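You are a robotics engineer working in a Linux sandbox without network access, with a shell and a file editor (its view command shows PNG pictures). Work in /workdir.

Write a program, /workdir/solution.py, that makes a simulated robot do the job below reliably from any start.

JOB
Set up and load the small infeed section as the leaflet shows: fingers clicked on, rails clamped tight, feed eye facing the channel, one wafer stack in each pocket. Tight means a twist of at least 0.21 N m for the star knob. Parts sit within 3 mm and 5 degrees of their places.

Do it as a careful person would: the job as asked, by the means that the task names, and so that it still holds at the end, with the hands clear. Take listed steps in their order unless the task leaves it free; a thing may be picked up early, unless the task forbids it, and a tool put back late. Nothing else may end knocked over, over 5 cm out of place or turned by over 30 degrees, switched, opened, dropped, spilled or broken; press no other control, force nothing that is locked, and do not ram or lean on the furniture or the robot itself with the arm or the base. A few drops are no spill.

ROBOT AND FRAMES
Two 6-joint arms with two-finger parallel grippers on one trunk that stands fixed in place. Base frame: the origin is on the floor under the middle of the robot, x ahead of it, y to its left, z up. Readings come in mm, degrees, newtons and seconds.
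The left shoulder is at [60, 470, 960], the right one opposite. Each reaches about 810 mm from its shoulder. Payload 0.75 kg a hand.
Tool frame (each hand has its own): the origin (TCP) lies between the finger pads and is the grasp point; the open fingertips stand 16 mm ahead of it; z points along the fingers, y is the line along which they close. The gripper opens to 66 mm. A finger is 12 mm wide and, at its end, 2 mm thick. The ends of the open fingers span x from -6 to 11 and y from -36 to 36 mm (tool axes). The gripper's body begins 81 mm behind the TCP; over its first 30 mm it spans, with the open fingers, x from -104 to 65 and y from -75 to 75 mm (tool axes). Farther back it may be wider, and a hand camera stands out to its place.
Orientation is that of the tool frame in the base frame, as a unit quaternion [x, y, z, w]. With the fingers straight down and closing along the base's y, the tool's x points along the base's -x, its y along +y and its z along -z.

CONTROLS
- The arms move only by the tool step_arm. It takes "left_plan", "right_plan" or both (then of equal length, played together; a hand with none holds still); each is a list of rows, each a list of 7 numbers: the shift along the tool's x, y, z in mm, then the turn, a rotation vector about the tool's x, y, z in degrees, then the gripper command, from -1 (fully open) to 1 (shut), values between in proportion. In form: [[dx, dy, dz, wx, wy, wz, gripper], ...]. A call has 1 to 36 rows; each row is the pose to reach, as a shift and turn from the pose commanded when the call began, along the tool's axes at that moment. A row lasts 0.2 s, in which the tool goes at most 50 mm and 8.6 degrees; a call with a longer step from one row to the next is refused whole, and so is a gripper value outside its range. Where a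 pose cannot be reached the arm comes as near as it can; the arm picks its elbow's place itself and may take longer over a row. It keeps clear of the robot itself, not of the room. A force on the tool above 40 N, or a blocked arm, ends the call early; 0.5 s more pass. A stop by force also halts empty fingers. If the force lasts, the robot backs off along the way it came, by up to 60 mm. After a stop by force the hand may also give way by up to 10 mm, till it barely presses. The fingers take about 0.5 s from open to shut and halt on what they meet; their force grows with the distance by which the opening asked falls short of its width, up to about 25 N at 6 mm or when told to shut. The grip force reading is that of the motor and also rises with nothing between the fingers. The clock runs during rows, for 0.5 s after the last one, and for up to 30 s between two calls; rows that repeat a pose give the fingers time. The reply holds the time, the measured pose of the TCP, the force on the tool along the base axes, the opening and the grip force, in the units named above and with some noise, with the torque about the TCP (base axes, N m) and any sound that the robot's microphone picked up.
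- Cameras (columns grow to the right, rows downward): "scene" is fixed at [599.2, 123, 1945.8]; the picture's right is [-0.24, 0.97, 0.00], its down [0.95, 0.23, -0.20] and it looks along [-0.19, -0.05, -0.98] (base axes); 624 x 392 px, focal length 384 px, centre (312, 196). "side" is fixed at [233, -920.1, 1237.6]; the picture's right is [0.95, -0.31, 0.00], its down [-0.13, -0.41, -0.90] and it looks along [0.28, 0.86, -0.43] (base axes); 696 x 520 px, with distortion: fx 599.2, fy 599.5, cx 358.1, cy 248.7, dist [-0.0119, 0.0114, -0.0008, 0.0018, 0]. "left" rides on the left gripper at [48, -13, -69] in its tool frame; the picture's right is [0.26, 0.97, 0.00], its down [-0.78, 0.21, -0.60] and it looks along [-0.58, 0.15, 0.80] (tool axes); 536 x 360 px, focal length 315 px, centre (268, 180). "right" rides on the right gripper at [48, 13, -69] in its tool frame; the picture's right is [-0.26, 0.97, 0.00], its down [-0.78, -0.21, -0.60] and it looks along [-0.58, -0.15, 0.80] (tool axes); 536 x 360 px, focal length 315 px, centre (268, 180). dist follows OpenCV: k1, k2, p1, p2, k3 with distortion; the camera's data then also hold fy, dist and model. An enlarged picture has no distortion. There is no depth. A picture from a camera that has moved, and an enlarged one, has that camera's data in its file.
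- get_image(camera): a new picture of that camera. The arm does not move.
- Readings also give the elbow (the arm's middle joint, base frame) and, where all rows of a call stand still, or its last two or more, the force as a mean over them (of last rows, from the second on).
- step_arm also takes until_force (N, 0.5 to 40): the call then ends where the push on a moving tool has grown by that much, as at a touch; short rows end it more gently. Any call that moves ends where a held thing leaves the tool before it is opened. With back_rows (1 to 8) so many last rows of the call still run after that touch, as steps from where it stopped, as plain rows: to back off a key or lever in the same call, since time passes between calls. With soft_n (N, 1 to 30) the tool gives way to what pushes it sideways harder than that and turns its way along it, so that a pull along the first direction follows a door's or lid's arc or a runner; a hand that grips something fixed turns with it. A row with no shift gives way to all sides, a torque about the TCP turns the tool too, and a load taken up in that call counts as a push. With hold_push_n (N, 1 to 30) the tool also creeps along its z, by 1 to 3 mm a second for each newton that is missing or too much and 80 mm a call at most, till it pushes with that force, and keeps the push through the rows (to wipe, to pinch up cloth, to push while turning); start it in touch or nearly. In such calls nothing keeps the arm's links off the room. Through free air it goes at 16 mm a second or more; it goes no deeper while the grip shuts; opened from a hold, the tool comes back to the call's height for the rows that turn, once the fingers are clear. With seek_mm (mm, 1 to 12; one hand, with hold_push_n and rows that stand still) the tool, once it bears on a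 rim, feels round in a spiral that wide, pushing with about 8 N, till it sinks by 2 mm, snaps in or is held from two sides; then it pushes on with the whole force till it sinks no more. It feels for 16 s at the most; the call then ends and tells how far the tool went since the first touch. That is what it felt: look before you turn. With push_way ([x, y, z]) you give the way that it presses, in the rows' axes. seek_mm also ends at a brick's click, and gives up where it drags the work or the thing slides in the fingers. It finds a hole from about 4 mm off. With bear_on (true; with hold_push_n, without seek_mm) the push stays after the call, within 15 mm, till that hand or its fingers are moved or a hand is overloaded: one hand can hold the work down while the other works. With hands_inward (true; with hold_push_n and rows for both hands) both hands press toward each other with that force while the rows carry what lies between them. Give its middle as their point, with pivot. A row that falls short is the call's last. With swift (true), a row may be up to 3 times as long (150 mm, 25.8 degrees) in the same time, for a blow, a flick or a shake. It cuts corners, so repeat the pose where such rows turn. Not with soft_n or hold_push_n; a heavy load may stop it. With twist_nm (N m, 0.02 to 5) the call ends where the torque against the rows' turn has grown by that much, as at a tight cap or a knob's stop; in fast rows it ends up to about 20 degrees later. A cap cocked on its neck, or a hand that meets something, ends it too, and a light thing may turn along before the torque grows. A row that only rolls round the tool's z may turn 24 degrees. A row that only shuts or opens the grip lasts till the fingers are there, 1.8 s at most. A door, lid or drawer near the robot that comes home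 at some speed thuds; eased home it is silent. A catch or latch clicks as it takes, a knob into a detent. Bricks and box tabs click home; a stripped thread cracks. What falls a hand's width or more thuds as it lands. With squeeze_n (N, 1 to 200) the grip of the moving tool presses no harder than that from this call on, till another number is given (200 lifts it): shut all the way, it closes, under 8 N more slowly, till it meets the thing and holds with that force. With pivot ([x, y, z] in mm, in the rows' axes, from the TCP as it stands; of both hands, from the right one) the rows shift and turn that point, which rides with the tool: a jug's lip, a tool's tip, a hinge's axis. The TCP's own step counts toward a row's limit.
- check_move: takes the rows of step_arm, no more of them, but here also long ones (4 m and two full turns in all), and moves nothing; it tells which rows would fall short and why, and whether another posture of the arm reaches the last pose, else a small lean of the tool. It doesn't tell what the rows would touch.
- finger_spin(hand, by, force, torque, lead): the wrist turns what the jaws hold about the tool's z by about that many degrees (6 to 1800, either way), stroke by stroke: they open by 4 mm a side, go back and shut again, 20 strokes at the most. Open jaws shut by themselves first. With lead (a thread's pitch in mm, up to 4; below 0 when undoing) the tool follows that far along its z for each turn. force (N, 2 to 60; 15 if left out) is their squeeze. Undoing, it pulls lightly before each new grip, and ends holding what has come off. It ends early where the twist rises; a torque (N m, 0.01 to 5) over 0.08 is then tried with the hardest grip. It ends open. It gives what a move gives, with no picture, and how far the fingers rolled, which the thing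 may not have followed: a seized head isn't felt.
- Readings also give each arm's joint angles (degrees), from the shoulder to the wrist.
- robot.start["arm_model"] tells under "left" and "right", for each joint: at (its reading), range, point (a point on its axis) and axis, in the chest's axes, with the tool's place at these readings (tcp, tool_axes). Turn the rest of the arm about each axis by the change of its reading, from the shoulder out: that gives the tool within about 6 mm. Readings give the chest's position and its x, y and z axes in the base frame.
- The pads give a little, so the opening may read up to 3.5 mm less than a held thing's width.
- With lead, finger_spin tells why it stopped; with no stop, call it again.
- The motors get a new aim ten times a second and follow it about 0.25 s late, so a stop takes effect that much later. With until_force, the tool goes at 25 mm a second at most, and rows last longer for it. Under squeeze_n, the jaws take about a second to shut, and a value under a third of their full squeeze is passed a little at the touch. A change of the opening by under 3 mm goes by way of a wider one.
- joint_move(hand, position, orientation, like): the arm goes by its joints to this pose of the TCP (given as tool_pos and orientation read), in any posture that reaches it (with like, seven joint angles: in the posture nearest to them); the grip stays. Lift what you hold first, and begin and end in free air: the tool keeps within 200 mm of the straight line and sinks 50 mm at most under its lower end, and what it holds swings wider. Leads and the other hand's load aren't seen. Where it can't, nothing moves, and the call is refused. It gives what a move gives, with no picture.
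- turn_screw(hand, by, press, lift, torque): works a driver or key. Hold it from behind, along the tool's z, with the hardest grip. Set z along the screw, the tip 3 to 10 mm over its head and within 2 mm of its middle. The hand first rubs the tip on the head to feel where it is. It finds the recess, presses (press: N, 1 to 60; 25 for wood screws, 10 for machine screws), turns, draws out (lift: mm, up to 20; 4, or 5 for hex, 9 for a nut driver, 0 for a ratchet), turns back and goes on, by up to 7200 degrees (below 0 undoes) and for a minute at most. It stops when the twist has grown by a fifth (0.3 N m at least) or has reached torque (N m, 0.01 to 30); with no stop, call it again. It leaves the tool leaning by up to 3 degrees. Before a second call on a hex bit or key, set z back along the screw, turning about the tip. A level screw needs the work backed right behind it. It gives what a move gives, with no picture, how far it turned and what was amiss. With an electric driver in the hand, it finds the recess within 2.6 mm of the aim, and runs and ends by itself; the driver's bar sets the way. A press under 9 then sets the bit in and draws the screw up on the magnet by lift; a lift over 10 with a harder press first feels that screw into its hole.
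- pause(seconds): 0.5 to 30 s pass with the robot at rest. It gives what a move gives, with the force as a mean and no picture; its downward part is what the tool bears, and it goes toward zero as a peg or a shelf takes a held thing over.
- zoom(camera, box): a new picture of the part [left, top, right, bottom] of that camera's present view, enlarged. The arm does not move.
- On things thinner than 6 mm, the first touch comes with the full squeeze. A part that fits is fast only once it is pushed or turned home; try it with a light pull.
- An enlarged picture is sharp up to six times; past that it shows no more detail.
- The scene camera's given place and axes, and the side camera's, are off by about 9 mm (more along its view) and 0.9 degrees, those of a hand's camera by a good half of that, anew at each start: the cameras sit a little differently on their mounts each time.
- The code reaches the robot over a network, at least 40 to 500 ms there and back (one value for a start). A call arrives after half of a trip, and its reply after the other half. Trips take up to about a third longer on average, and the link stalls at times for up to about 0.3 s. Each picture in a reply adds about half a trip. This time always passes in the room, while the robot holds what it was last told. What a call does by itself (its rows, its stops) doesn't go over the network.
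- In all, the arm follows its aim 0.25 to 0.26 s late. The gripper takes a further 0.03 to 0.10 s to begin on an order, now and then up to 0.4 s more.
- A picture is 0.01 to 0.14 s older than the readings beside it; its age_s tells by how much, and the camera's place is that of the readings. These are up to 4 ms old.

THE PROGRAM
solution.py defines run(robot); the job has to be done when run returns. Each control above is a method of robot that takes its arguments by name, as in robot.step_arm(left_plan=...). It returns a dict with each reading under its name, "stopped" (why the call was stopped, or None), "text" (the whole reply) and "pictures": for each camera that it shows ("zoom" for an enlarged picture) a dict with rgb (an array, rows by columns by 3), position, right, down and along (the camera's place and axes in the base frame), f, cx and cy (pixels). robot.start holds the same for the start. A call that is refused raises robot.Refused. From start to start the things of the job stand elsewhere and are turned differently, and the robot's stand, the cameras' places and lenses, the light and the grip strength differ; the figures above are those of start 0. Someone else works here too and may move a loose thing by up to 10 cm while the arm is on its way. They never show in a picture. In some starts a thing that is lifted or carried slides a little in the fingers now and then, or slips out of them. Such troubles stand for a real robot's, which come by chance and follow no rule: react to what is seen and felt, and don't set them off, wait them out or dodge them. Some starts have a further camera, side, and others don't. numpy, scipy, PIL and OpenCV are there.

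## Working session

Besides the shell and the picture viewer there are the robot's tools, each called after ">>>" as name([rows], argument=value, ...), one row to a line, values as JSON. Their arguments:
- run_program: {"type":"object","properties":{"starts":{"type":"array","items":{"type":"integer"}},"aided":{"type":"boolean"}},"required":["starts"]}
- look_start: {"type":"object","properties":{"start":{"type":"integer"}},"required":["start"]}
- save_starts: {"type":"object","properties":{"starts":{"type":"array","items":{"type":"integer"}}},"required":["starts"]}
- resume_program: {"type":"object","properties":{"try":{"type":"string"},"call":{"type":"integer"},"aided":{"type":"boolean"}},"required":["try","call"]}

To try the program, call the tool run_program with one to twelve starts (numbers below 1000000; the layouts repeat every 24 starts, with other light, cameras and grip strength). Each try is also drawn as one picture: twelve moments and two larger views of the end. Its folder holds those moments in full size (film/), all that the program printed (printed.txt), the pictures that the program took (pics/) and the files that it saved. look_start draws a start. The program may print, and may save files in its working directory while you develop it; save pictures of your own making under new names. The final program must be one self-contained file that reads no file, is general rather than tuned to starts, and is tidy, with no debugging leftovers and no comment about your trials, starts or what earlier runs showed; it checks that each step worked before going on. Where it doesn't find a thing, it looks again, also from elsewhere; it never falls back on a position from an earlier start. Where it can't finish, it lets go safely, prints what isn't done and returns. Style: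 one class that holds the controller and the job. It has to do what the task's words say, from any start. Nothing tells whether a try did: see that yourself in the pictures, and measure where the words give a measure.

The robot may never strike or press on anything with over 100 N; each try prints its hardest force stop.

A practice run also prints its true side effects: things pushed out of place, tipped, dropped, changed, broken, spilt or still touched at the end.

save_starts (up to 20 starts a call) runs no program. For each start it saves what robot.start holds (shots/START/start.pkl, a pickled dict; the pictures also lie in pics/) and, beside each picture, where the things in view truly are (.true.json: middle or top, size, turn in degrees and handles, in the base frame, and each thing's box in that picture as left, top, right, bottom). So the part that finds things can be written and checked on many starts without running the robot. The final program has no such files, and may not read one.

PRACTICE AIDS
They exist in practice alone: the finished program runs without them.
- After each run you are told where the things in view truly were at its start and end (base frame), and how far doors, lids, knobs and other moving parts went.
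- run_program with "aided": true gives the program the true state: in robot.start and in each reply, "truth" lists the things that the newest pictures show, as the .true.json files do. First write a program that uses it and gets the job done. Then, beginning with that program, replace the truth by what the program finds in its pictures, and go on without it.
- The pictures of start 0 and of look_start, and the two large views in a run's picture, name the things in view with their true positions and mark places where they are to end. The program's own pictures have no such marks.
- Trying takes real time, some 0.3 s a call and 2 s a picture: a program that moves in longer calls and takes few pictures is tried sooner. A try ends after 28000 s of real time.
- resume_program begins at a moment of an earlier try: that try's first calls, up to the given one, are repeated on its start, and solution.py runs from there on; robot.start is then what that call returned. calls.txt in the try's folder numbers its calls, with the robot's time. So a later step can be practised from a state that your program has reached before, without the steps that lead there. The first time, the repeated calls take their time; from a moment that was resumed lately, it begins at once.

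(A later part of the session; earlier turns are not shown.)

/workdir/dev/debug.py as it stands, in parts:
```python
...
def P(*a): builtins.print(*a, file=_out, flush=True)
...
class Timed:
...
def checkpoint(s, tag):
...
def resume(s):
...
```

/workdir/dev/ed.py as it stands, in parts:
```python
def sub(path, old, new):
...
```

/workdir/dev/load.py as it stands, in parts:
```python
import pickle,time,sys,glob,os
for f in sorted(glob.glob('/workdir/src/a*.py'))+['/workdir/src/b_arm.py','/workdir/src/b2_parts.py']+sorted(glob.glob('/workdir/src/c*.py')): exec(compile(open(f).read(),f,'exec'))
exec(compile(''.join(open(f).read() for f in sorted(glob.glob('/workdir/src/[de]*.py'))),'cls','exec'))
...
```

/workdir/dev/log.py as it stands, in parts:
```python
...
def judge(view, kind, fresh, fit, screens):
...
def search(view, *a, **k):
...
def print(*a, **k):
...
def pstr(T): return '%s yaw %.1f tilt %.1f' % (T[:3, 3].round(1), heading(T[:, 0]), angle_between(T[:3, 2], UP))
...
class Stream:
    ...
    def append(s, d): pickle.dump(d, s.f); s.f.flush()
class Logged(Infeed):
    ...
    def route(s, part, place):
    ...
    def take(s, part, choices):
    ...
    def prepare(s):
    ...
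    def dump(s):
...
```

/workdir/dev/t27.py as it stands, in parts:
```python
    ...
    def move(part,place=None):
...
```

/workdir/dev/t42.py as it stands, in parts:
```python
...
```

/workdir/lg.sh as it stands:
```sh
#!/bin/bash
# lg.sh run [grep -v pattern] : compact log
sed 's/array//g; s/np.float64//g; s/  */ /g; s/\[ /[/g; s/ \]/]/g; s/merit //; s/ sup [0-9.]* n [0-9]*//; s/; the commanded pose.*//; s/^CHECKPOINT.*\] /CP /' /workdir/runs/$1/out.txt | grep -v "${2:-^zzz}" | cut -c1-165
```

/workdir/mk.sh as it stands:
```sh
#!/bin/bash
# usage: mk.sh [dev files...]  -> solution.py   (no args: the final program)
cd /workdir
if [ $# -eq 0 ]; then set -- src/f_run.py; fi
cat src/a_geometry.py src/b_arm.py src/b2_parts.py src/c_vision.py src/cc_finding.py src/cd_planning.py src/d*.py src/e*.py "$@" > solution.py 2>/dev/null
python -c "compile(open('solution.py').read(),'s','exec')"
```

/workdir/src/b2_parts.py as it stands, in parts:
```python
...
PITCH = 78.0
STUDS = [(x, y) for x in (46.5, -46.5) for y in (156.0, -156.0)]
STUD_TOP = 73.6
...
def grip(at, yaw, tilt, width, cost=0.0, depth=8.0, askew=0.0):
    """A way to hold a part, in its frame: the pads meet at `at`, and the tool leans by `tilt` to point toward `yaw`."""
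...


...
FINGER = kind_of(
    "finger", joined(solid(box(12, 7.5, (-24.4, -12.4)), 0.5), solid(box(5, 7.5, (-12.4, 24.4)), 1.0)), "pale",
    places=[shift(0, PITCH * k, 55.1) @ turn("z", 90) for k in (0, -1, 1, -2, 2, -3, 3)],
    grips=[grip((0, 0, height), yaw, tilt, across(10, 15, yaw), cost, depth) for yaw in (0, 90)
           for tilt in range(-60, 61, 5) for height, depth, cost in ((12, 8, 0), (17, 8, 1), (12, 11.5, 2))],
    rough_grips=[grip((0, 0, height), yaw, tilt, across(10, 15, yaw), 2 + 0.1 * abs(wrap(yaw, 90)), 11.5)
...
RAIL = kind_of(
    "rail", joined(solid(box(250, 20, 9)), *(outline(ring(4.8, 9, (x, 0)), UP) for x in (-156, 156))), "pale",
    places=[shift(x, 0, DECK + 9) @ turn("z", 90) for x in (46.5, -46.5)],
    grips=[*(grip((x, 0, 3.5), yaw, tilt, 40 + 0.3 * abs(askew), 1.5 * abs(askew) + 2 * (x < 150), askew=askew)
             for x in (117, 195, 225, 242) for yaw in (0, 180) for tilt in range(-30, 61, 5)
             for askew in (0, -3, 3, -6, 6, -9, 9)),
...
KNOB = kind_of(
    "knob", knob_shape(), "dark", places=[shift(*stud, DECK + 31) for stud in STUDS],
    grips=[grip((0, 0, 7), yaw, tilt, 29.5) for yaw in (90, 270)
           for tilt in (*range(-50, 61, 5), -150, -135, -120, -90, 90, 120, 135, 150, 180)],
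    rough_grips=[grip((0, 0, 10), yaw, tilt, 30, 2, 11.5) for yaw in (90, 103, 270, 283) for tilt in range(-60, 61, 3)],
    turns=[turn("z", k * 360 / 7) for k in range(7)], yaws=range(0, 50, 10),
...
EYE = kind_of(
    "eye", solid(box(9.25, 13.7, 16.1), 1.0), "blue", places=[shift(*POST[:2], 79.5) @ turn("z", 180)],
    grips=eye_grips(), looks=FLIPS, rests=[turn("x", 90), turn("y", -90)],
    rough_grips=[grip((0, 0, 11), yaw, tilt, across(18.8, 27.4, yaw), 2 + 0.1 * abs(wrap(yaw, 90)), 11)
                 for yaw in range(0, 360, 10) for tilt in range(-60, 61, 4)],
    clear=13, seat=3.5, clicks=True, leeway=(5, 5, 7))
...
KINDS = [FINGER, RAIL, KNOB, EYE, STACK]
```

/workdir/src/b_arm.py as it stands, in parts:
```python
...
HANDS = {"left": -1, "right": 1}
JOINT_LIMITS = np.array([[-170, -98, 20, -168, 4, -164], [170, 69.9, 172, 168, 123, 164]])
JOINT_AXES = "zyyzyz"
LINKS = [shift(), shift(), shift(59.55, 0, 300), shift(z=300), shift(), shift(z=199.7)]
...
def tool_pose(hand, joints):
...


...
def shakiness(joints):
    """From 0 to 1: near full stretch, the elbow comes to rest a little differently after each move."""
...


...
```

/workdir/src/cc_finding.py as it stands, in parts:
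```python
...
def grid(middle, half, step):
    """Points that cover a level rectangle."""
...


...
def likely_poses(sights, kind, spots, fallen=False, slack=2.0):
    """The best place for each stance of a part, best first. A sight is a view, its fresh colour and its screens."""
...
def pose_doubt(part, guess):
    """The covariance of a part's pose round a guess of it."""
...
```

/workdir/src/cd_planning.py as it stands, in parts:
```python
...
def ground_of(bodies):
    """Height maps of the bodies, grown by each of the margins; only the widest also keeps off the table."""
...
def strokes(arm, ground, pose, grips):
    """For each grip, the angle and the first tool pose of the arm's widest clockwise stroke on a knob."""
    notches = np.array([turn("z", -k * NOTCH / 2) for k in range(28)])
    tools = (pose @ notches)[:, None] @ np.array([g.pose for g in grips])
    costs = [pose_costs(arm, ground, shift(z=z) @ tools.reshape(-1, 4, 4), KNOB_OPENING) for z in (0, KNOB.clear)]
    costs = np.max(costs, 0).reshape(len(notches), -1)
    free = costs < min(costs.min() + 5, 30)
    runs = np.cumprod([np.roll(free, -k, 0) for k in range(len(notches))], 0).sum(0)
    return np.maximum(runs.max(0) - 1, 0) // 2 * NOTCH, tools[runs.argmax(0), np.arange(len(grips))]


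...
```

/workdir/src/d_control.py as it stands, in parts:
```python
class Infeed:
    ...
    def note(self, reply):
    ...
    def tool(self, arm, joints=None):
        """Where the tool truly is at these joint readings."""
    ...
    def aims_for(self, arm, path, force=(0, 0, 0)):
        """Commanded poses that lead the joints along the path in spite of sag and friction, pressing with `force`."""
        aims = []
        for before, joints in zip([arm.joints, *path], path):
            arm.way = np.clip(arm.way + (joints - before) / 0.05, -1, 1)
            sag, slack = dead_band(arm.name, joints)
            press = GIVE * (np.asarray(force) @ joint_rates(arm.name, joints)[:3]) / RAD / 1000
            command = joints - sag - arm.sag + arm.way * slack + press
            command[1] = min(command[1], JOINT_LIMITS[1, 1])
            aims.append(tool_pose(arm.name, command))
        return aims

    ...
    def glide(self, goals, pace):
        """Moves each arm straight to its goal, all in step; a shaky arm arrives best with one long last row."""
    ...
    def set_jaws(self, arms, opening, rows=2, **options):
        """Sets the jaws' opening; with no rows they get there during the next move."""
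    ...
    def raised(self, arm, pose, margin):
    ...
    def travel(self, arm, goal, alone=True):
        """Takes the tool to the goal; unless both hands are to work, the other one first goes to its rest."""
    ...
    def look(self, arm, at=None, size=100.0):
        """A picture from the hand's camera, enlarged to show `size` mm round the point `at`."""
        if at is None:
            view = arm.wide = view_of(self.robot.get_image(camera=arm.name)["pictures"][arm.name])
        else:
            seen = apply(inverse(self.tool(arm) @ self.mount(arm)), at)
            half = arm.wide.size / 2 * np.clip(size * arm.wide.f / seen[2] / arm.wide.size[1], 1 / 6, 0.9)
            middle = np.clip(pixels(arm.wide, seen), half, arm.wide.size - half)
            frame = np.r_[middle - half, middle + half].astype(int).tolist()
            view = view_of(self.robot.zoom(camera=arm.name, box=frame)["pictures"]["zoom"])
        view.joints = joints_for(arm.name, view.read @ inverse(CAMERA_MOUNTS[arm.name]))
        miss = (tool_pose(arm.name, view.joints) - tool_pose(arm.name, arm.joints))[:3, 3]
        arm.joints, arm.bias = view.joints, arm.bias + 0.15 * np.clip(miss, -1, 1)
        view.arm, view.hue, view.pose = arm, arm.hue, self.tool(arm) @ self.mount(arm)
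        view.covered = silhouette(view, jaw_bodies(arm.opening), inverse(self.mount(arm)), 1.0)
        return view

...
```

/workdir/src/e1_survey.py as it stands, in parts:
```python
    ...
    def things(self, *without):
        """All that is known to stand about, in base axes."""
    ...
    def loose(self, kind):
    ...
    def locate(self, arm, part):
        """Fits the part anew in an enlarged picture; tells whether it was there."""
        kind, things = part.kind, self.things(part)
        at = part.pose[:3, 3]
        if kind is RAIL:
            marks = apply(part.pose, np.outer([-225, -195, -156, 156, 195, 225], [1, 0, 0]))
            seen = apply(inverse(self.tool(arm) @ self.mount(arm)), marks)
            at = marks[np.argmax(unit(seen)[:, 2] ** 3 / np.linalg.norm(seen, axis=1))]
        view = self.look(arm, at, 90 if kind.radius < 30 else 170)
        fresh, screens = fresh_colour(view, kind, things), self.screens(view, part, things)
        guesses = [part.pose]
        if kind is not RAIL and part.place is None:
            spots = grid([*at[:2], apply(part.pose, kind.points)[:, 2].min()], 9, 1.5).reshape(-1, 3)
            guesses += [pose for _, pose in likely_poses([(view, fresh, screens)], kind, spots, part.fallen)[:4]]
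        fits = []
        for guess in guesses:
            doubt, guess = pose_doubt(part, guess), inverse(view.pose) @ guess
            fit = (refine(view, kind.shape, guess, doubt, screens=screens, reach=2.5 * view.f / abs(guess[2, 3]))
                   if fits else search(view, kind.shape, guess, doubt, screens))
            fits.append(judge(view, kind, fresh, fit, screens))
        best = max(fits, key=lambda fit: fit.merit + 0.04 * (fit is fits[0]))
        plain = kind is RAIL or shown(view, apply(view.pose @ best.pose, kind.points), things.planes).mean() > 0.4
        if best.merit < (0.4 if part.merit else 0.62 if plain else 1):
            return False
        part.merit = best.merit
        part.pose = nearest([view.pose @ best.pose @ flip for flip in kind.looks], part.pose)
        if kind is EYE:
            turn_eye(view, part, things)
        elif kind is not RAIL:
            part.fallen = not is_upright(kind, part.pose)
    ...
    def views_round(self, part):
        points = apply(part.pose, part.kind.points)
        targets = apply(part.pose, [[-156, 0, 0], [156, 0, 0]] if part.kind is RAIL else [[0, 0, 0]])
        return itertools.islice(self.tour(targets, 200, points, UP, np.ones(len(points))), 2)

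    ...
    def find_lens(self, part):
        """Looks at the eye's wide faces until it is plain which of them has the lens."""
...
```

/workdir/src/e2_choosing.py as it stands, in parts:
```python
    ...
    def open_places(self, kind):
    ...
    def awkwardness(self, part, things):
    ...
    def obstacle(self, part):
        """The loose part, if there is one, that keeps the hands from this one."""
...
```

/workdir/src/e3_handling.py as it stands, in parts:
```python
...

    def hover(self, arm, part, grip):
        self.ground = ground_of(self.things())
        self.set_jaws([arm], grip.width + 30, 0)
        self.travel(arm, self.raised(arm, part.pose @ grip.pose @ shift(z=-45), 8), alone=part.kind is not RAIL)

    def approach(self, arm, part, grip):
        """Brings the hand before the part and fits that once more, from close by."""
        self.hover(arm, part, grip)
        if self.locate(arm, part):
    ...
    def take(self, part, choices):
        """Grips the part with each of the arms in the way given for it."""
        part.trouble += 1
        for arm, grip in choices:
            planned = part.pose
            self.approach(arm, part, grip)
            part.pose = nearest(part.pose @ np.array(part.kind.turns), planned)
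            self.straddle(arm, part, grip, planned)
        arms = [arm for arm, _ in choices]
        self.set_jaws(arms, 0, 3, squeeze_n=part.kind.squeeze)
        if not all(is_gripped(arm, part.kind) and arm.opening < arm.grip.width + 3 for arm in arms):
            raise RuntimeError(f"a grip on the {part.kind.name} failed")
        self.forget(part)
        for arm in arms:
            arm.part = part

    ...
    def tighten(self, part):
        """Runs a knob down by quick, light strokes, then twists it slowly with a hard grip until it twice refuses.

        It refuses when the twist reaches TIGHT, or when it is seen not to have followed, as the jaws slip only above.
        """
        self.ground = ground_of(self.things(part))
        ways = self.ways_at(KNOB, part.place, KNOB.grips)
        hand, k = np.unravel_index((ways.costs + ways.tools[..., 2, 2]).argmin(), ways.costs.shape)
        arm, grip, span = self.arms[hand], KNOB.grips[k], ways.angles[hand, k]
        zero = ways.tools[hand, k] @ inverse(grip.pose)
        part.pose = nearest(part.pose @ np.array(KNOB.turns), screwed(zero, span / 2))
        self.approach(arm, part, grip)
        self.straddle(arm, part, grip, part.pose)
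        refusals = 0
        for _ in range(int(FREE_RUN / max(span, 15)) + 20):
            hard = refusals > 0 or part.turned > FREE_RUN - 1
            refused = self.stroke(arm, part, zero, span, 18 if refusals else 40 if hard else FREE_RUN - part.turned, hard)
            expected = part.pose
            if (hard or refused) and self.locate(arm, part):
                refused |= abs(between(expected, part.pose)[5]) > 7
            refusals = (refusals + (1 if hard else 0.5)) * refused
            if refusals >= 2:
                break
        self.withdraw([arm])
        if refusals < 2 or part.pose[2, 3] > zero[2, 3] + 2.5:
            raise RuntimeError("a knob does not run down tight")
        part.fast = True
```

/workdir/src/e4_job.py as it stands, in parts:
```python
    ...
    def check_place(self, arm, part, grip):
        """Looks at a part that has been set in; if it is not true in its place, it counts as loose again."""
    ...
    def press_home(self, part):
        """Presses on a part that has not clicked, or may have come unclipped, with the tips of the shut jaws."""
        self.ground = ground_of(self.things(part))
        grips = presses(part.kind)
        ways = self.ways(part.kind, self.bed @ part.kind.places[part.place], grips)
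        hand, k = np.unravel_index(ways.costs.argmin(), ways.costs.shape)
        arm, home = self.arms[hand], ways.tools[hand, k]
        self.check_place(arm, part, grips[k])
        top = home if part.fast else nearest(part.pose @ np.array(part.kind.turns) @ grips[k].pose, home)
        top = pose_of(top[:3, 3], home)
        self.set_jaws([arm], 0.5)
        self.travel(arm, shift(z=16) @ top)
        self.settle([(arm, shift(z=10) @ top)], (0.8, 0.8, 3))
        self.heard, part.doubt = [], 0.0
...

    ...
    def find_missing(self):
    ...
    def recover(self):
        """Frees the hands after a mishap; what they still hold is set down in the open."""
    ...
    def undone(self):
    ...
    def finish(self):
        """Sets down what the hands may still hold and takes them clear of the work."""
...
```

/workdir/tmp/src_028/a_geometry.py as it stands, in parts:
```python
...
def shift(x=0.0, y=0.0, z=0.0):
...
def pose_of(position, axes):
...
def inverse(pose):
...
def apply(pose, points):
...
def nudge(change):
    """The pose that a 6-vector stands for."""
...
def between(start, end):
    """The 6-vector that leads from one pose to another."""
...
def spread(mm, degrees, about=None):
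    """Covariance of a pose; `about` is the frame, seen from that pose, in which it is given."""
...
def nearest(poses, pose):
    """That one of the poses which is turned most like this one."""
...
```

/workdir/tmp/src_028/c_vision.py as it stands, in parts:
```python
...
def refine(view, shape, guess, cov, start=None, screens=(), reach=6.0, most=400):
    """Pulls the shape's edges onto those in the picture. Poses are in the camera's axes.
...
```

```bash
cd /workdir; grep -l 'slipped' runs/0[23]*/out.txt; for f in $(grep -l 'slipped' runs/0[23]*/out.txt); do r=$(basename $(dirname $f)); echo == $r; ./lg.sh $r | grep -B3 -A3 -m3 'slipped' | grep -v '^CP\|^--' | cut -c1-175; done | head -70
```

```text
runs/021_start7/out.txt
runs/028_start12/out.txt
runs/028_start17/out.txt
runs/028_start2/out.txt
== 021_start7
 locate v045 r rail True 0.64 [353.9 -13.7 749.1] yaw 90.4 tilt 0.1 moved [-0.5 1.9 0.3] TRUE d [0.9 2.3 0.1] 0.4 t0 
 take [188 490] [(39.8, 30.4, ([-3.3, -0. , -0.5, -0.3, -0. , -0.6])), (39.8, 29.6, ([-0.6, -0. , 0.3, 0. , -0. , 0.1]))]
 ! [189 493] ['stopped in row 10 (left hand): the held thing left the tool
#### PRINT Trying again: a rail slipped out of the left hand
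 lower [196 507] True (([-0.2, -0.4, 11.8]), -3.3) -> (([-0.2, 0.4, 0.5]), -0.6)
 locate v046 l rail True 0.79 [352.3 -16.9 749.5] yaw 91.1 tilt 0.1 moved [-1.6 -3.2 0.3] TRUE d [2.3 -0.9 0.5] 1.1 t0 
== 028_start12
 locate v266 r stack True 0.88 [328.8 -532.5 763.6] yaw -20.0 tilt 18.0 moved [0.7 0.5 0.3] TRUE d [-6.2 -1.5 -0.4] -2.0 t0 
 take [1576 3109] [(51.1, 3.9, ([-0.1, -0.7, 0.6, 0.1, -0.1, 0.1]))]
 ! [1577 3112] ['stopped in row 11 (right hand): the held thing left the tool
#### PRINT Trying again: a stack slipped out of the right hand
 withdraw [1580 3116] [29.8] [(66.0, 65.7)]
 locate v268 r stack True 0.93 [382.2 -519.4 765.8] yaw 158.1 tilt 1.2 moved [-1.1 1.8 1.8] TRUE d [-6.8 -0.4 1.8] 2.1 t15 
== 028_start17
 locate v135 r stack True 0.96 [594.1 -420. 764.5] yaw -56.7 tilt 6.0 moved [0.5 -0.9 0.1] TRUE d [1.1 1. 0.5] 0.3 t0 
 take [879 2130] [(50.5, 3.9, ([1.7, 0.9, 0.8, -0.1, 0.4, -0.1]))]
 ! [880 2132] ['stopped in row 8 (right hand): the held thing left the tool
#### PRINT Trying again: a stack slipped out of the right hand
 withdraw [883 2137] [18.3] [(66.0, 65.9)]
 locate v137 r stack True 0.90 [592.1 -418.1 764.9] yaw 120.7 tilt 1.3 moved [0.5 -0.4 0.9] TRUE d [1.1 0.9 0.9] -2.3 t0 
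== 028_start2
 locate v130 r stack True 0.91 [485.6 -387.9 763.8] yaw -67.2 tilt 6.0 moved [0.3 -0.1 0.1] TRUE d [-4.4 -1.9 -0.2] 1.8 t0 
 take [894 2275] [(50.9, 3.7, ([0.2, 0.3, -0.2, -0. , -0.2, -0.2]))]
 ! [895 2277] ['stopped in row 9 (right hand): the held thing left the tool
#### PRINT Trying again: a stack slipped out of the right hand
 withdraw [898 2283] [17.1] [(66.0, 66.1)]
 locate v132 r stack True 0.87 [490.2 -396.7 764.4] yaw 111.7 tilt 0.9 moved [1.1 1. 0.4] TRUE d [-3.8 -0.7 0.4] -2.3 t0 
```

```bash
cd /workdir; python -c "
import pickle
s=pickle.load(open('shots/0/start.pkl','rb'))
m=s['arm_model']['right']
print(m.keys() if isinstance(m,dict) else type(m))
print([j['range'] for j in (m['joints'] if 'joints' in m else m)])
"; grep -ho "joint [0-9, ]* at its end\|can't take that pose[^;]*" runs/03*/out.txt | sort | uniq -c; cat src/c_vision.py | sed -n '95,188p'
```

```text
dict_keys(['at', 'range', 'point', 'axis', 'slides', 'tcp', 'tool_axes'])
      1 can't take that pose from this posture
      1 joint 2, 5 at its end
      8 joint 5 at its end
     24 joint 5, 6 at its end
     38 joint 6 at its end
    before, here, after = across[:, :-2], across[:, 1:-1], across[:, 2:]
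    peak = (here >= before) & (here > after) & (here > 0.8 * view.faint) & (here > 1.5 * askew[:, 1:-1])
    strength = peak * here / (here + 2 * view.faint) * (lookup(view.covered, line[:, 1:-1], 1) == 0)
    rows, best = np.arange(len(uv)), np.argmax(strength * np.exp(-(steps[1:-1] / reach) ** 2), axis=1)
    bend = (before + after - 2 * here)[rows, best]
    return steps[1:-1][best] + 0.5 * (before - after)[rows, best] / np.minimum(bend, -1e-9), strength[rows, best]


def refine(view, shape, guess, cov, start=None, screens=(), reach=6.0, most=400):
    """Pulls the shape's edges onto those in the picture. Poses are in the camera's axes.

    The result holds the pose, the share of edge points that met an edge, and what the picture alone says
    about changes of that pose (`weight` and `pull`, the two sides of the normal equations).
    """
    pose, prior = guess if start is None else start, np.linalg.inv(cov)
    fit = SimpleNamespace(pose=pose, support=0.0, count=0, weight=np.zeros((6, 6)), pull=np.zeros(6), strain=0.0)
    for stage, width in enumerate(np.geomspace(max(reach, 2.5), 2.0, 7)):
        if stage % 2 == 0:
            points, way, outward = edge_points(view, shape, pose, screens, most)
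        if len(points) < 8:
            return fit
        uv, normal, rates = edge_lines(view, pose, points, way)
        noise = np.hypot(0.5, shape.rough * np.linalg.norm(rates[:, :3], axis=1))
        width = max(width, 2.5 * float(np.median(noise)))
        gap, strength = nearest_edges(view, uv, normal, width)
        gap = np.where(strength > 0, gap, 0)
        drift, change = between(guess, pose), np.zeros(6)
        for _ in range(4):
            miss = gap - rates @ change
            trust = strength / (1 + (miss / np.maximum(noise, width / 4)) ** 2) ** 2 / noise ** 2
            trust *= min(1.0, 40 / len(points))
            weight = rates.T @ (trust[:, None] * rates)
            change = np.linalg.solve(weight + prior, rates.T @ (trust * gap) - prior @ drift)
        pose = pose @ nudge(change)
    miss, drift = gap - rates @ change, between(guess, pose)
    met = (strength > 0) & (abs(miss) < 2 * noise)
    return SimpleNamespace(pose=pose, support=float(met.mean()), count=len(points), weight=weight,
                           pull=rates.T @ (trust * miss), strain=float(np.sqrt(drift @ prior @ drift)),
                           points=points, way=way, met=met, outward=outward)


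def edge_distances(view):
    """For each of eight directions, every pixel's distance to the nearest edge that faces that way."""
    if "edges" not in view.maps:
        du, dv = view.slope[..., :3], view.slope[..., 3:]
        uu, vv, uv = (du * du).sum(-1), (dv * dv).sum(-1), (du * dv).sum(-1)
        facing, size = 0.5 * np.arctan2(2 * uv, uu - vv), np.sqrt(uu + vv) * 100 / view.faint
        thin = cv2.Canny((size * np.cos(facing)).astype(np.int16), (size * np.sin(facing)).astype(np.int16),
                         130, 220, L2gradient=True) > 0
        view.maps["edges"] = np.stack([
            cv2.distanceTransform((~(thin & (abs(wrap(facing / RAD - 22.5 * k, 180)) < 22))).astype(np.uint8),
                                  cv2.DIST_L2, 3) for k in range(8)])
    return view.maps["edges"]


def search(view, shape, guess, cov, screens=(), tries=4, most=400):
    """Looks for the shape anywhere within the spread `cov` round the guess, and refines the best finds."""
    points, way, _ = edge_points(view, shape, guess, screens, 220)
    if len(points) < 8:
        return refine(view, shape, guess, cov, screens=screens)
    _, normal, rates = edge_lines(view, guess, points, way)
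    blur = float(np.median(np.sqrt(((rates @ cov) * rates).sum(1))))
    if blur < 2.5:
        return refine(view, shape, guess, cov, screens=screens, most=most)
    facing = np.rint(np.arctan2(normal[:, 1], normal[:, 0]) / RAD / 22.5).astype(int) % 8
    distances, root = edge_distances(view), np.linalg.cholesky(cov)
    dice = np.random.default_rng(0)

    def spots(draws):
        changes = draws @ root.T
        axes = guess[:3, :3] @ Rotation.from_rotvec(changes[:, 3:] * RAD).as_matrix()
        seen = points.astype(np.float32) @ axes.transpose(0, 2, 1).astype(np.float32)
        return pixels(view, seen + apply(guess, changes[:, :3])[:, None].astype(np.float32))

    draws = 1.15 * dice.standard_normal((2500, 6))
    finest = max(2.5, 0.6 * view.f / float(np.median(apply(guess, points)[:, 2])))
    for width in np.geomspace(max(0.6 * blur, finest), finest, 5):
        uv = spots(draws)
        u, v = (np.clip(np.rint(uv[..., k]), 0, view.size[k] - 1).astype(int) for k in (0, 1))
        lost = (abs(uv[..., 0] - u) > 1) | (abs(uv[..., 1] - v) > 1) | (view.covered[v, u] > 0)
        score = np.where(lost, 0.3, np.maximum(0, 1 - distances[facing, v, u] / width)).mean(1)
        order = np.argsort(0.002 * (draws ** 2).sum(1) - score)[:300]
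        leaders, free = [], np.ones(len(order), bool)
        while free.any() and len(leaders) < 30:
            leaders.append(order[np.argmax(free)])
            free &= abs(uv[order] - uv[leaders[-1]]).mean((1, 2)) > 0.4 * width
        best = draws[leaders]
        steps = dice.standard_normal((1200, 6)) * dice.uniform(0.1, 0.7, (1200, 1)) * width / blur
        draws = np.r_[best, best[(len(best) * dice.random(1200) ** 2).astype(int)] + steps]
    fits = [refine(view, shape, guess, cov, guess @ nudge(root @ draw), screens, 2.4 * finest, most)
            for draw in best[:tries]]
    return max(fits, key=lambda fit: fit.support - 0.003 * fit.strain ** 2)

Traceback (most recent call last):
  File "<string>", line 6, in <module>
    print([j['range'] for j in (m['joints'] if 'joints' in m else m)])
           ~^^^^^^^^^
TypeError: string indices must be integers, not 'str'
```

```bash
cd /workdir; python -c "
import pickle
s=pickle.load(open('shots/0/start.pkl','rb'))
for h in ('left','right'): print(s['arm_model'][h]['range'])
"; grep -h "locate.* rail" runs/03[45]*/out.txt runs/028*/out.txt | sed 's/.*locate v[0-9]* \(.\) rail \([A-Za-z]*\) merit \([-0-9.]*\) sup \([0-9.]*\).*TRUE d \(\[[^]]*\]\).*/\3 \4 \2 \5/' | grep -v locate | sort -n | awk '$1<0.66' | tr -s ' ' | paste - - - | head -40
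```

```text
[[-175.0, 175.0], [-104.0, 70.0], [0.0, 0.0], [2.0, 178.0], [-175.0, 175.0], [-105.0, 126.0], [-175.0, 175.0]]
[[-175.0, 175.0], [-104.0, 70.0], [0.0, 0.0], [2.0, 178.0], [-175.0, 175.0], [-105.0, 126.0], [-175.0, 175.0]]
0.21 1.00 False [ -6. -10.1 -1. ]	0.27 1.00 False [-3.5 -0.6 0.4]	0.30 0.73 False [ 5.1 10.3 -0.1]
0.30 0.78 False [-4.4 -5.3 -0.2]	0.30 0.90 False [-7.3 -2.6 -2. ]	0.30 0.99 False [-3.8 -0.7 -0.8]
0.37 0.52 False [-7. -0.2 -1.7]	0.39 0.65 False [-1.5 11.4 -0.8]	0.42 0.84 True [ 4.8 -4.3 -0.2]
0.44 0.58 True [ 2.9 4.6 -0.1]	0.44 0.60 True [ 3.3 3.1 -0.2]	0.44 0.68 True [ -9.1 -17.8 0.2]
0.47 0.60 True [-6. 3.8 1.4]	0.50 0.83 True [ 1. -1.4 0.4]	0.52 0.58 True [-0.2 2. 0.8]
0.54 0.69 True [ 2.5 4.5 -0.4]	0.57 0.74 True [ 2.4 3.9 -0.3]	0.60 0.74 True [ 2.9 5.3 -0.3]
0.61 0.77 True [ 2.5 4.7 -0.3]	0.62 0.62 True [ 5.5 -6.4 -0.7]	0.62 0.66 True [ 2.1 7.3 -0.3]
0.62 0.76 True [ 2.9 5.3 -0.6]	0.62 0.78 True [ 1.8 -3.6 0.1]	0.62 0.81 True [-6.1 -0.2 -1.2]
0.63 0.77 True [ 1.5 -2.2 0.7]	0.65 0.82 True [ 3.1 4.7 -0.3]	
```

```bash
cd /workdir; cat > /tmp/e.py <<'E'
exec(open('/workdir/dev/ed.py').read())
sub('b_arm.py','''JOINT_LIMITS = np.array([[-170, -98, 20, -168, 4, -164], [170, 69.9, 172, 168, 123, 164]])
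''','''JOINT_ENDS = np.array([[-174, -103, 3, -174, -104, -174], [174, 69.9, 177, 174, 124.5, 174]])
JOINT_LIMITS = np.array([[-170, -98, 20, -168, 4, -164], [170, 69.9, 172, 168, 123, 164]])  # within which moves are planned
''')
sub('d_control.py','''            command = joints - sag - arm.sag + arm.way * slack + press
            command[1] = min(command[1], JOINT_LIMITS[1, 1])
            aims.append(tool_pose(arm.name, command))
''','''            aims.append(tool_pose(arm.name, np.clip(joints - sag - arm.sag + arm.way * slack + press, *JOINT_ENDS)))
''')
sub('d_control.py','''        if at is None:
            view = arm.wide''','''        if shakiness(arm.joints) > 0.2:
            self.note(self.robot.pause(seconds=0.7))
        if at is None:
            view = arm.wide''')
sub('e4_job.py','''        self.check_place(arm, part, grips[k])
        top = home if part.fast else nearest(part.pose @ np.array(part.kind.turns) @ grips[k].pose, home)
        top = pose_of(top[:3, 3], home)
''','''        part.pose = nearest(part.pose @ np.array(part.kind.turns), home @ inverse(grips[k].pose))
        self.check_place(arm, part, grips[k])
        top = home if part.fast else pose_of((part.pose @ grips[k].pose)[:3, 3], home)
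''')
sub('e3_handling.py','''    def hover(self, arm, part, grip):
        self.ground = ground_of(self.things())
        self.set_jaws([arm], grip.width + 30, 0)
        self.travel(arm, self.raised(arm, part.pose @ grip.pose @ shift(z=-45), 8), alone=part.kind is not RAIL)
''','''    def hover(self, arm, part, grip):
        """Brings the open jaws before the part; over a rail, so that the camera sees a hole or an end."""
        self.ground = ground_of(self.things())
        self.set_jaws([arm], grip.width + 30, 0)
        along = grip.pose[0, 3] * (part.kind is RAIL)
        pose = part.pose @ shift(np.sign(along) * max(0, HOLE - abs(along))) @ grip.pose @ shift(z=-45)
        self.travel(arm, self.raised(arm, pose, 8), alone=part.kind is not RAIL)
''')
sub('e3_handling.py','''            part.pose = nearest(part.pose @ np.array(part.kind.turns), planned)
            self.straddle''','''            part.pose = nearest(part.pose @ np.array(part.kind.turns), planned)
            if arm is not choices[0][0] and abs(between(planned, part.pose)[0]) > 4 + 2 * part.trouble:
                raise RuntimeError(f"the two hands see the {part.kind.name} in different places")
            self.straddle''')
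sub('b2_parts.py','''STUDS = [(x, y) for x in (46.5, -46.5) for y in (156.0, -156.0)]''','''HOLE = 156.0  # from a rail's middle
STUDS = [(x, y) for x in (46.5, -46.5) for y in (HOLE, -HOLE)]''')
sub('b2_parts.py','for x in (-156, 156))), "pale"','for x in (-HOLE, HOLE))), "pale"')
sub('e1_survey.py','[-225, -195, -156, 156, 195, 225]','[-225, -195, -HOLE, HOLE, 195, 225]')
sub('e1_survey.py','[[-156, 0, 0], [156, 0, 0]]','[[-HOLE, 0, 0], [HOLE, 0, 0]]')
sub('cd_planning.py','free = costs < min(costs.min() + 5, 30)','free = costs < np.minimum(costs.min(0) + 2, min(costs.min() + 5, 30))')
sub('e1_survey.py','''        guesses = [part.pose]
        if kind is not RAIL and part.place is None:
            spots = grid([*at[:2], apply(part.pose, kind.points)[:, 2].min()], 9, 1.5).reshape(-1, 3)
            guesses += [pose for _, pose in likely_poses([(view, fresh, screens)], kind, spots, part.fallen)[:4]]
        fits = []
        for guess in guesses:
            doubt, guess = pose_doubt(part, guess), inverse(view.pose) @ guess
            fit = (refine(view, kind.shape, guess, doubt, screens=screens, reach=2.5 * view.f / abs(guess[2, 3]))
                   if fits else search(view, kind.shape, guess, doubt, screens))
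            fits.append(judge(view, kind, fresh, fit, screens))
        best = max(fits, key=lambda fit: fit.merit + 0.04 * (fit is fits[0]))
''','''        guess, doubt = inverse(view.pose) @ part.pose, pose_doubt(part, part.pose)
        fits, lead = [search(view, kind.shape, guess, doubt, screens)], 0.04 if part.place is None else 0.2
        if part.place is not None:
            fits.append(search(view, kind.shape, guess, doubt + spread(3, 0), screens))
        elif kind is not RAIL:
            spots = grid([*at[:2], apply(part.pose, kind.points)[:, 2].min()], 9, 1.5).reshape(-1, 3)
            fits += [refine(view, kind.shape, inverse(view.pose) @ pose, pose_doubt(part, pose), screens=screens,
                            reach=2.5 * view.f / abs(guess[2, 3]))
                     for _, pose in likely_poses([(view, fresh, screens)], kind, spots, part.fallen)[:4]]
        best = max(fits, key=lambda fit: judge(view, kind, fresh, fit, screens).merit + lead * (fit is fits[0]))
''')
E
python /tmp/e.py
python dev/t42.py runs/035_start19/cp_426.pkl runs/035_start11/cp_576.pkl; cat dev/t27.py; sed -n 1,110p src/a_geometry.py
```

```text
runs/035_start19/cp_426.pkl knob 0
left x0 tilt 25 head 90 102.85714285714286 [-0.8 -0.3  0.4  3.9 -3.6  2.5  0.   0.  -0.  -0.  -0.1 -0.  -0.   0.   0.3  0.  -0.  -0.1 -8.3  6.5  7.7 -0.1 -0.  -0.4]
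0 [ 45.  59.  41. -26.  71.  60.] [1.7]
21 [ 43.  52.  54. -21.  57.  39.] [0.6]
41 [ 40.  49.  60. -10.  50.  11.] [0.5]
62 [ 37.  50.  59.   4.  51. -20.] [0.5]
82 [ 34.  53.  53.  14.  59. -47.] [0.6]
103 [ 32.  60.  39.  19.  73. -68.] [2.2]
runs/035_start11/cp_576.pkl knob 1
right x0 tilt 45 head 90 128.57142857142858 [-0.1  0.2 -0.3  2.9 -3.4  1.2  0.   0.  -0.   0.2 -0.1  0.  -0.2 -0.3 -0.6  0.1  0.1  0.  -2.3  0.2  6.2  0.1 -0.3 -0.1]
0 [ 16.  60.  47.  45.  71. -93.] [1.5]
26 [ 20.  47.  73.  52.  43. -85.] [2.]
51 [ 26.  41.  84.  42.  18. -55.] [1.]
77 [ 33.  42.  84. -53.  21.  61.] [0.9]
103 [ 39.  48.  71. -56.  46.  84.] [1.]
129 [ 42.  63.  41. -50.  76.  91.] [2.5]
exec(open('/workdir/dev/load.py').read())
L=pickle.load(open('tmp/layouts.pkl','rb'))
def layout(st):
    s=Infeed(SimpleNamespace(start=pickle.load(open(f'shots/0/start.pkl','rb'))))
    mk=lambda k,T: SimpleNamespace(kind=k,pose=T,place=None,fallen=False,merit=1,sure=True,votes=np.zeros(4),trouble=0,fast=False,doubt=0,turned=0)
    if isinstance(st,str) and not st.isdigit():
        s.robot=SimpleNamespace(n=0); restore(s,min(glob.glob(f'runs/{st}/cp_*.pkl'),key=lambda f:int(f.split('_')[-1][:-4]))); return s
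    st=int(st); s.bed=L[st][0]
    s.leaflet=placed(LEAFLET_STAND,s.bed@shift(207 if s.bed[0,3]>590 else 262,0,134))
    for t in L[st][1]:
        k=[k for k in KINDS if k.name in t['name']][0]; s.parts.append(mk(k,shift(*t['centre'][:2],TABLE)@turn('z',t['yaw'])@k.rests[0]))
    for y in (0,50,-50,100,-100,150,-150):
        lf=placed(s.leaflet,shift(y=y))
        if not any(clashes(p,placed(lf,shift(-15,dy,30))) for p in s.parts for dy in(-30,30)): s.leaflet=lf; break
    rng=np.random.default_rng(st)
    for k in (KNOB,KNOB,KNOB,EYE):
        while True:
            p=np.array([rng.uniform(380,700),s.bed[1,3]+rng.uniform(300,520),TABLE])
            if all(np.linalg.norm(p-q.pose[:3,3])>60 for q in s.parts): break
        s.parts.append(mk(k,shift(*p)@turn('z',rng.uniform(0,360))@k.rests[0]))
    s.front=min(p.pose[0,3] for p in s.parts)
    return s
def tiltof(T): return round(angle_between(T[:3,2],-UP))
if __name__=='__main__':
  for st in sys.argv[1:]:
    s=layout(st); t0=time.time(); out=[]; legs=[0]
    def move(part,place=None):
        if place is None: out.append('PARK:'+part.kind.name)
        for leg in range(4):
            try: g=s.route(part,place)
            except RuntimeError as e: out.append('FAIL:%s%s%s'%(part.kind.name,part.pose[:2,3].round(),place)); part.pose,part.place=(shift(400,-600,760),None) if place is None else (s.bed@part.kind.places[place],place); return
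            legs[0]+=1
            if max(g.costs)>11: out.append('%s%s%s:%.0f/%.0f'%(part.kind.name,part.pose[:2,3].round().astype(int),'' if g.place is None else g.place,*g.costs))
            part.pose,part.place=g.goal,g.place
            if g.place==place: break
    def rail(p,place):
        s.ground=ground_of(s.things(p)); c=max(c for c,_ in s.rail_grips(p))
        if c>11: out.append('rail:%.0f'%c)
        p.place=place; p.pose=s.bed@RAIL.places[place]
    s.move,s.mount_rail,s.tighten=move,rail,lambda p: setattr(p,'fast',True)
    s.press_home=s.tighten
    while s.undone(): s.advance()
    print(st,s.bed[:2,3].round(),'%ds'%(time.time()-t0),legs,' '.join(out),flush=True)
"""Sets up and loads the small infeed section with two soft arms and their hand cameras.

Lengths are in mm and angles in degrees. A pose is a 4 x 4 matrix; a small change of a pose is a
6-vector (shift, rotation vector) in that pose's own axes.
"""
import copy
import functools
import itertools
import re
from types import SimpleNamespace

import cv2
import numpy as np
from scipy.optimize import linear_sum_assignment
from scipy.spatial import ConvexHull
from scipy.spatial.transform import Rotation

RAD = np.pi / 180
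UP = np.array([0.0, 0.0, 1.0])


# ---------------------------------------------------------------------------- poses

def unit(v):
    return v / np.maximum(np.linalg.norm(v, axis=-1, keepdims=True), 1e-9)


def wrap(angle, period=360.0):
    return (angle + period / 2) % period - period / 2


def shift(x=0.0, y=0.0, z=0.0):
    pose = np.eye(4)
    pose[:3, 3] = x, y, z
    return pose


def turn(axis, angle):
    i, j = {"x": (1, 2), "y": (2, 0), "z": (0, 1)}[axis]
    pose = np.eye(4)
    pose[i, i] = pose[j, j] = np.cos(angle * RAD)
    pose[j, i] = np.sin(angle * RAD)
    pose[i, j] = -pose[j, i]
    return pose


def pose_of(position, axes):
    pose = shift(*position)
    pose[:3, :3] = axes[:3, :3]
    return pose


def lifted(pose, height):
    return shift(z=height - pose[2, 3]) @ pose


def inverse(pose):
    return pose_of(-pose[:3, :3].T @ pose[:3, 3], pose.T)


def apply(pose, points):
    return np.asarray(points, float) @ pose[:3, :3].T + pose[:3, 3]


def nudge(change):
    """The pose that a 6-vector stands for."""
    change = np.asarray(change, float)
    return pose_of(change[:3], cv2.Rodrigues(change[3:] * RAD)[0])


def between(start, end):
    """The 6-vector that leads from one pose to another."""
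    step = inverse(start) @ end
    return np.r_[step[:3, 3], Rotation.from_matrix(step[:3, :3]).as_rotvec() / RAD]


def distance(start, end):
    """How far apart two poses are, with a degree counted as 4 mm."""
    move = between(start, end)
    return max(np.linalg.norm(move[:3]), 4 * np.linalg.norm(move[3:]))


def adjoint(pose):
    """Maps a small change in the axes of `pose` to the same change in its parent's axes."""
    matrix = np.zeros((6, 6))
    matrix[:3, :3] = matrix[3:, 3:] = pose[:3, :3]
    matrix[:3, 3:] = np.cross(pose[:3, 3], pose[:3, :3].T).T * RAD
    return matrix


def spread(mm, degrees, about=None):
    """Covariance of a pose; `about` is the frame, seen from that pose, in which it is given."""
    cov = np.diag(np.r_[np.broadcast_to(mm, 3), np.broadcast_to(degrees, 3)] ** 2.0)
    return cov if about is None else adjoint(about) @ cov @ adjoint(about).T


def heading(vector):
    return np.arctan2(vector[1], vector[0]) / RAD


def angle_between(a, b):
    return np.arccos(np.clip(unit(a) @ unit(b), -1, 1)) / RAD


def is_near(pose, others):
    return any(np.linalg.norm(between(pose, other)) < 60 for other in others)


def nearest(poses, pose):
    """That one of the poses which is turned most like this one."""
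```

```bash
cd /workdir; sed -i 's/(ways.costs + ways.tools\[..., 2, 2\])/(ways.costs + 3 * ways.tools[..., 2, 2])/' src/e3_handling.py; cat > dev/drop.py <<'E'

def run(robot):
    s = Logged(Timed(robot)); P(time.strftime('%X'))
    try:
        if robot.start['time_s'] > 1: resume(s)
        else: s.prepare()
        rng = np.random.default_rng(int(abs(s.bed[0, 3]) * 1000))
        for kind in DROPS:
            if not s.lost and not any(p.fallen for p in s.loose(kind)):
                checkpoint(s, 'drop')
                part = min(s.loose(kind), key=lambda p: s.awkwardness(p, s.things(p)) + rng.uniform(0, 3))
                place = s.open_places(kind)[0]
                if kind is EYE: s.find_lens(part)
                leg = s.route(part, place); s.take(part, [(leg.arm, leg.grip)]); a = leg.arm
                T = shift(z=55) @ s.tool(a); s.glide([(a, T)], 12)
                an = rng.uniform(0, 6.28); s.glide([(a, T @ nudge([0, 0, 0, 22 * np.cos(an), 22 * np.sin(an), 0]))], 15)
                a.part = None; s.lost.append((s.tool(a) @ a.hold)[:3, 3]); s.set_jaws([a], 66, 5)
                P('DROPPED', kind.name, s.lost[-1].round())
            known = [p for p in s.parts if not p.fallen]; place = s.open_places(kind)[0]
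            for attempt in range(4):
                checkpoint(s, 'recover')
                try:
                    s.recover(); s.find_missing()
                    part = [p for p in s.loose(kind) if not any(p is q for q in known)][0]
                    P('FOUND', kind.name, pstr(part.pose), part.fallen)
                    other = s.obstacle(part)
                    if other: s.move(other)
                    s.move(part, place); P('DONE', kind.name); break
                except RuntimeError as e: print('mishap', e)
            else:
                s.recover(); s.lost = []
                for p in s.parts: p.fallen = False
                if any(map(s.missing, KINDS)): break
        s.finish()
    except Exception: P(traceback.format_exc())
    s.dump(); P(time.strftime('%X'), s.undone())
DROPS = (FINGER, KNOB, EYE, FINGER)
E
./mk.sh dev/debug.py dev/log.py dev/drop.py
```

```text
(no output)
```

>>> run_program(starts=[1,2,7,15], aided=true)

```text
start 1: the program ran to its end; ended at 1505 s after 612 calls; force stops 0; side effects: none; picture: runs/036_start1/film.png
truly, at the start (base frame, mm): short guide rail middle [301.0, -14.0, 749.0], turned -91.0 degrees; short guide rail middle [370.0, -16.0, 749.0], turned -90.0 degrees; small wafer stack middle [306.0, -524.0, 764.0], turned 66.0 degrees; small wafer stack middle [496.0, -342.0, 764.0], turned 104.0 degrees; small wafer stack middle [633.0, -380.0, 764.0], turned 158.0 degrees; small wafer stack middle [633.0, -135.0, 764.0], turned -68.0 degrees; small wafer stack middle [411.0, -540.0, 764.0], turned 174.0 degrees; small wafer stack middle [390.0, -396.0, 764.0], turned -9.0 degrees; pusher finger middle [672.0, 379.0, 764.0], turned -78.0 degrees; pusher finger middle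 [609.0, 334.0, 764.0], turned 101.0 degrees; pusher finger middle [508.0, 286.0, 764.0], turned 22.0 degrees; pusher finger middle [579.0, 380.0, 764.0], turned -4.0 degrees; pusher finger middle [317.0, 399.0, 764.0], turned 8.0 degrees; pusher finger middle [369.0, 392.0, 764.0], turned -72.0 degrees; pusher finger middle [448.0, 393.0, 764.0], turned 75.0 degrees; star knob middle [492.0, 331.0, 753.0], turned -83.0 degrees
truly, at the end (base frame, mm): short guide rail middle [301.0, -14.0, 749.0], turned -91.0 degrees; short guide rail middle [370.0, -16.0, 749.0], turned -90.0 degrees; small wafer stack middle [306.0, -524.0, 764.0], turned 66.0 degrees; small wafer stack middle [496.0, -342.0, 764.0], turned 104.0 degrees; small wafer stack middle [633.0, -380.0, 764.0], turned 158.0 degrees; small wafer stack middle [633.0, -135.0, 764.0], turned -68.0 degrees; small wafer stack middle [411.0, -540.0, 764.0], turned 174.0 degrees; small wafer stack middle [390.0, -396.0, 764.0], turned -9.0 degrees; pusher finger middle [682.0, 382.0, 764.0], turned -97.0 degrees; pusher finger middle [609.0, 334.0, 764.0], turned 101.0 degrees; pusher finger middle [508.0, 286.0, 764.0], turned 22.0 degrees; pusher finger middle [657.0, 405.0, 747.0], turned 24.0 degrees; pusher finger middle [317.0, 399.0, 764.0], turned 8.0 degrees; pusher finger middle [369.0, 392.0, 764.0], turned -72.0 degrees; pusher finger middle [505.0, -20.0, 795.0], turned -90.0 degrees; star knob middle [396.0, 451.0, 753.0], turned 10.0 degrees

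start 2: the program ran to its end; ended at 1073 s after 357 calls; force stops 0; side effects: star knob on the floor; picture: runs/036_start2/film.png
truly, at the start (base frame, mm): short guide rail middle [336.0, -1.0, 749.0], turned -90.0 degrees; short guide rail middle [423.0, -38.0, 749.0], turned -92.0 degrees; small wafer stack middle [565.0, -372.0, 764.0], turned -90.0 degrees; small wafer stack middle [611.0, -519.0, 764.0], turned -176.0 degrees; small wafer stack middle [698.0, -343.0, 764.0], turned -91.0 degrees; small wafer stack middle [312.0, -407.0, 764.0], turned -8.0 degrees; small wafer stack middle [490.0, -386.0, 764.0], turned -69.0 degrees; small wafer stack middle [442.0, -514.0, 764.0], turned 99.0 degrees; pusher finger middle [472.0, 491.0, 764.0], turned 123.0 degrees; pusher finger middle [484.0, 411.0, 764.0], turned 65.0 degrees; pusher finger middle [392.0, 376.0, 764.0], turned 81.0 degrees; pusher finger middle [586.0, 373.0, 764.0], turned -126.0 degrees; pusher finger middle [313.0, 335.0, 764.0], turned 8.0 degrees; pusher finger middle [586.0, 309.0, 764.0], turned 8.0 degrees; pusher finger middle [556.0, 522.0, 764.0], turned -145.0 degrees; star knob middle [340.0, 381.0, 753.0], turned 88.0 degrees
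truly, at the end (base frame, mm): short guide rail middle [336.0, -1.0, 749.0], turned -90.0 degrees; short guide rail middle [423.0, -38.0, 749.0], turned -92.0 degrees; small wafer stack middle [565.0, -372.0, 764.0], turned -90.0 degrees; small wafer stack middle [611.0, -519.0, 764.0], turned -176.0 degrees; small wafer stack middle [698.0, -343.0, 764.0], turned -91.0 degrees; small wafer stack middle [312.0, -407.0, 764.0], turned -8.0 degrees; small wafer stack middle [490.0, -386.0, 764.0], turned -69.0 degrees; small wafer stack middle [442.0, -514.0, 764.0], turned 99.0 degrees; pusher finger middle [555.0, -20.0, 795.0], turned 90.0 degrees; pusher finger middle [484.0, 411.0, 764.0], turned 65.0 degrees; pusher finger middle [392.0, 376.0, 764.0], turned 81.0 degrees; pusher finger middle [586.0, 373.0, 764.0], turned -126.0 degrees; pusher finger middle [313.0, 335.0, 764.0], turned 8.0 degrees; pusher finger middle [586.0, 309.0, 764.0], turned 8.0 degrees; pusher finger middle [556.0, 522.0, 764.0], turned -145.0 degrees; star knob middle [83.0, 254.0, 14.0], turned 135.0 degrees

start 7: the program ran to its end; ended at 1182 s after 514 calls; force stops 0; side effects: none; picture: runs/036_start7/film.png
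truly, at the start (base frame, mm): short guide rail middle [353.0, -16.0, 749.0], turned -90.0 degrees; short guide rail middle [409.0, 26.0, 749.0], turned -90.0 degrees; small wafer stack middle [543.0, -322.0, 764.0], turned -49.0 degrees; small wafer stack middle [636.0, -399.0, 764.0], turned 65.0 degrees; small wafer stack middle [407.0, -483.0, 764.0], turned -117.0 degrees; small wafer stack middle [447.0, -401.0, 764.0], turned -162.0 degrees; small wafer stack middle [685.0, -63.0, 764.0], turned -72.0 degrees; small wafer stack middle [318.0, -405.0, 764.0], turned 74.0 degrees; pusher finger middle [534.0, 343.0, 764.0], turned -146.0 degrees; pusher finger middle [628.0, 336.0, 764.0], turned -93.0 degrees; pusher finger middle [368.0, 479.0, 764.0], turned -166.0 degrees; pusher finger middle [331.0, 364.0, 764.0], turned -19.0 degrees; pusher finger middle [395.0, 373.0, 764.0], turned 60.0 degrees; pusher finger middle [418.0, 553.0, 764.0], turned -40.0 degrees; pusher finger middle [484.0, 392.0, 764.0], turned -117.0 degrees; star knob middle [728.0, 316.0, 753.0], turned -53.0 degrees
truly, at the end (base frame, mm): short guide rail middle [353.0, -16.0, 749.0], turned -90.0 degrees; short guide rail middle [409.0, 26.0, 749.0], turned -90.0 degrees; small wafer stack middle [543.0, -322.0, 764.0], turned -49.0 degrees; small wafer stack middle [636.0, -399.0, 764.0], turned 65.0 degrees; small wafer stack middle [407.0, -483.0, 764.0], turned -117.0 degrees; small wafer stack middle [447.0, -401.0, 764.0], turned -162.0 degrees; small wafer stack middle [685.0, -63.0, 764.0], turned -72.0 degrees; small wafer stack middle [318.0, -405.0, 764.0], turned 74.0 degrees; pusher finger middle [533.0, 336.0, 764.0], turned -156.0 degrees; pusher finger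 middle [628.0, 336.0, 764.0], turned -93.0 degrees; pusher finger middle [368.0, 479.0, 764.0], turned -166.0 degrees; pusher finger middle [555.0, 30.0, 795.0], turned 90.0 degrees; pusher finger middle [395.0, 373.0, 764.0], turned 60.0 degrees; pusher finger middle [418.0, 553.0, 764.0], turned -40.0 degrees; pusher finger middle [510.0, 317.0, 749.0], turned 105.0 degrees; star knob middle [728.0, 316.0, 753.0], turned -53.0 degrees

start 15: the program ran to its end; ended at 904 s after 380 calls; force stops 0; side effects: none; picture: runs/036_start15/film.png
truly, at the start (base frame, mm): short guide rail middle [282.0, -28.0, 749.0], turned -86.0 degrees; short guide rail middle [373.0, -71.0, 749.0], turned -91.0 degrees; small wafer stack middle [400.0, -420.0, 764.0], turned 167.0 degrees; small wafer stack middle [626.0, -391.0, 764.0], turned -18.0 degrees; small wafer stack middle [318.0, -373.0, 764.0], turned -125.0 degrees; small wafer stack middle [650.0, -307.0, 764.0], turned 57.0 degrees; small wafer stack middle [484.0, -339.0, 764.0], turned -38.0 degrees; small wafer stack middle [296.0, -499.0, 764.0], turned 92.0 degrees; pusher finger middle [316.0, 388.0, 764.0], turned -145.0 degrees; pusher finger middle [483.0, 362.0, 764.0], turned 168.0 degrees; pusher finger middle [529.0, 372.0, 764.0], turned -170.0 degrees; pusher finger middle [316.0, 304.0, 764.0], turned 3.0 degrees; pusher finger middle [714.0, 490.0, 764.0], turned 115.0 degrees; pusher finger middle [524.0, 328.0, 764.0], turned -104.0 degrees; pusher finger middle [649.0, 80.0, 764.0], turned -67.0 degrees; star knob middle [572.0, 445.0, 753.0], turned -178.0 degrees
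truly, at the end (base frame, mm): short guide rail middle [282.0, -28.0, 749.0], turned -86.0 degrees; short guide rail middle [373.0, -71.0, 749.0], turned -91.0 degrees; small wafer stack middle [400.0, -420.0, 764.0], turned 167.0 degrees; small wafer stack middle [626.0, -391.0, 764.0], turned -18.0 degrees; small wafer stack middle [318.0, -373.0, 764.0], turned -125.0 degrees; small wafer stack middle [650.0, -307.0, 764.0], turned 57.0 degrees; small wafer stack middle [484.0, -339.0, 764.0], turned -38.0 degrees; small wafer stack middle [296.0, -499.0, 764.0], turned 92.0 degrees; pusher finger middle [262.0, 369.0, 749.0], turned 63.0 degrees; pusher finger middle [483.0, 362.0, 764.0], turned 168.0 degrees; pusher finger middle [329.0, 447.0, 764.0], turned -179.0 degrees; pusher finger middle [316.0, 304.0, 764.0], turned 3.0 degrees; pusher finger middle [714.0, 490.0, 764.0], turned 115.0 degrees; pusher finger middle [511.0, 332.0, 764.0], turned -108.0 degrees; pusher finger middle [649.0, 80.0, 764.0], turned -67.0 degrees; star knob middle [572.0, 445.0, 753.0], turned -178.0 degrees
```

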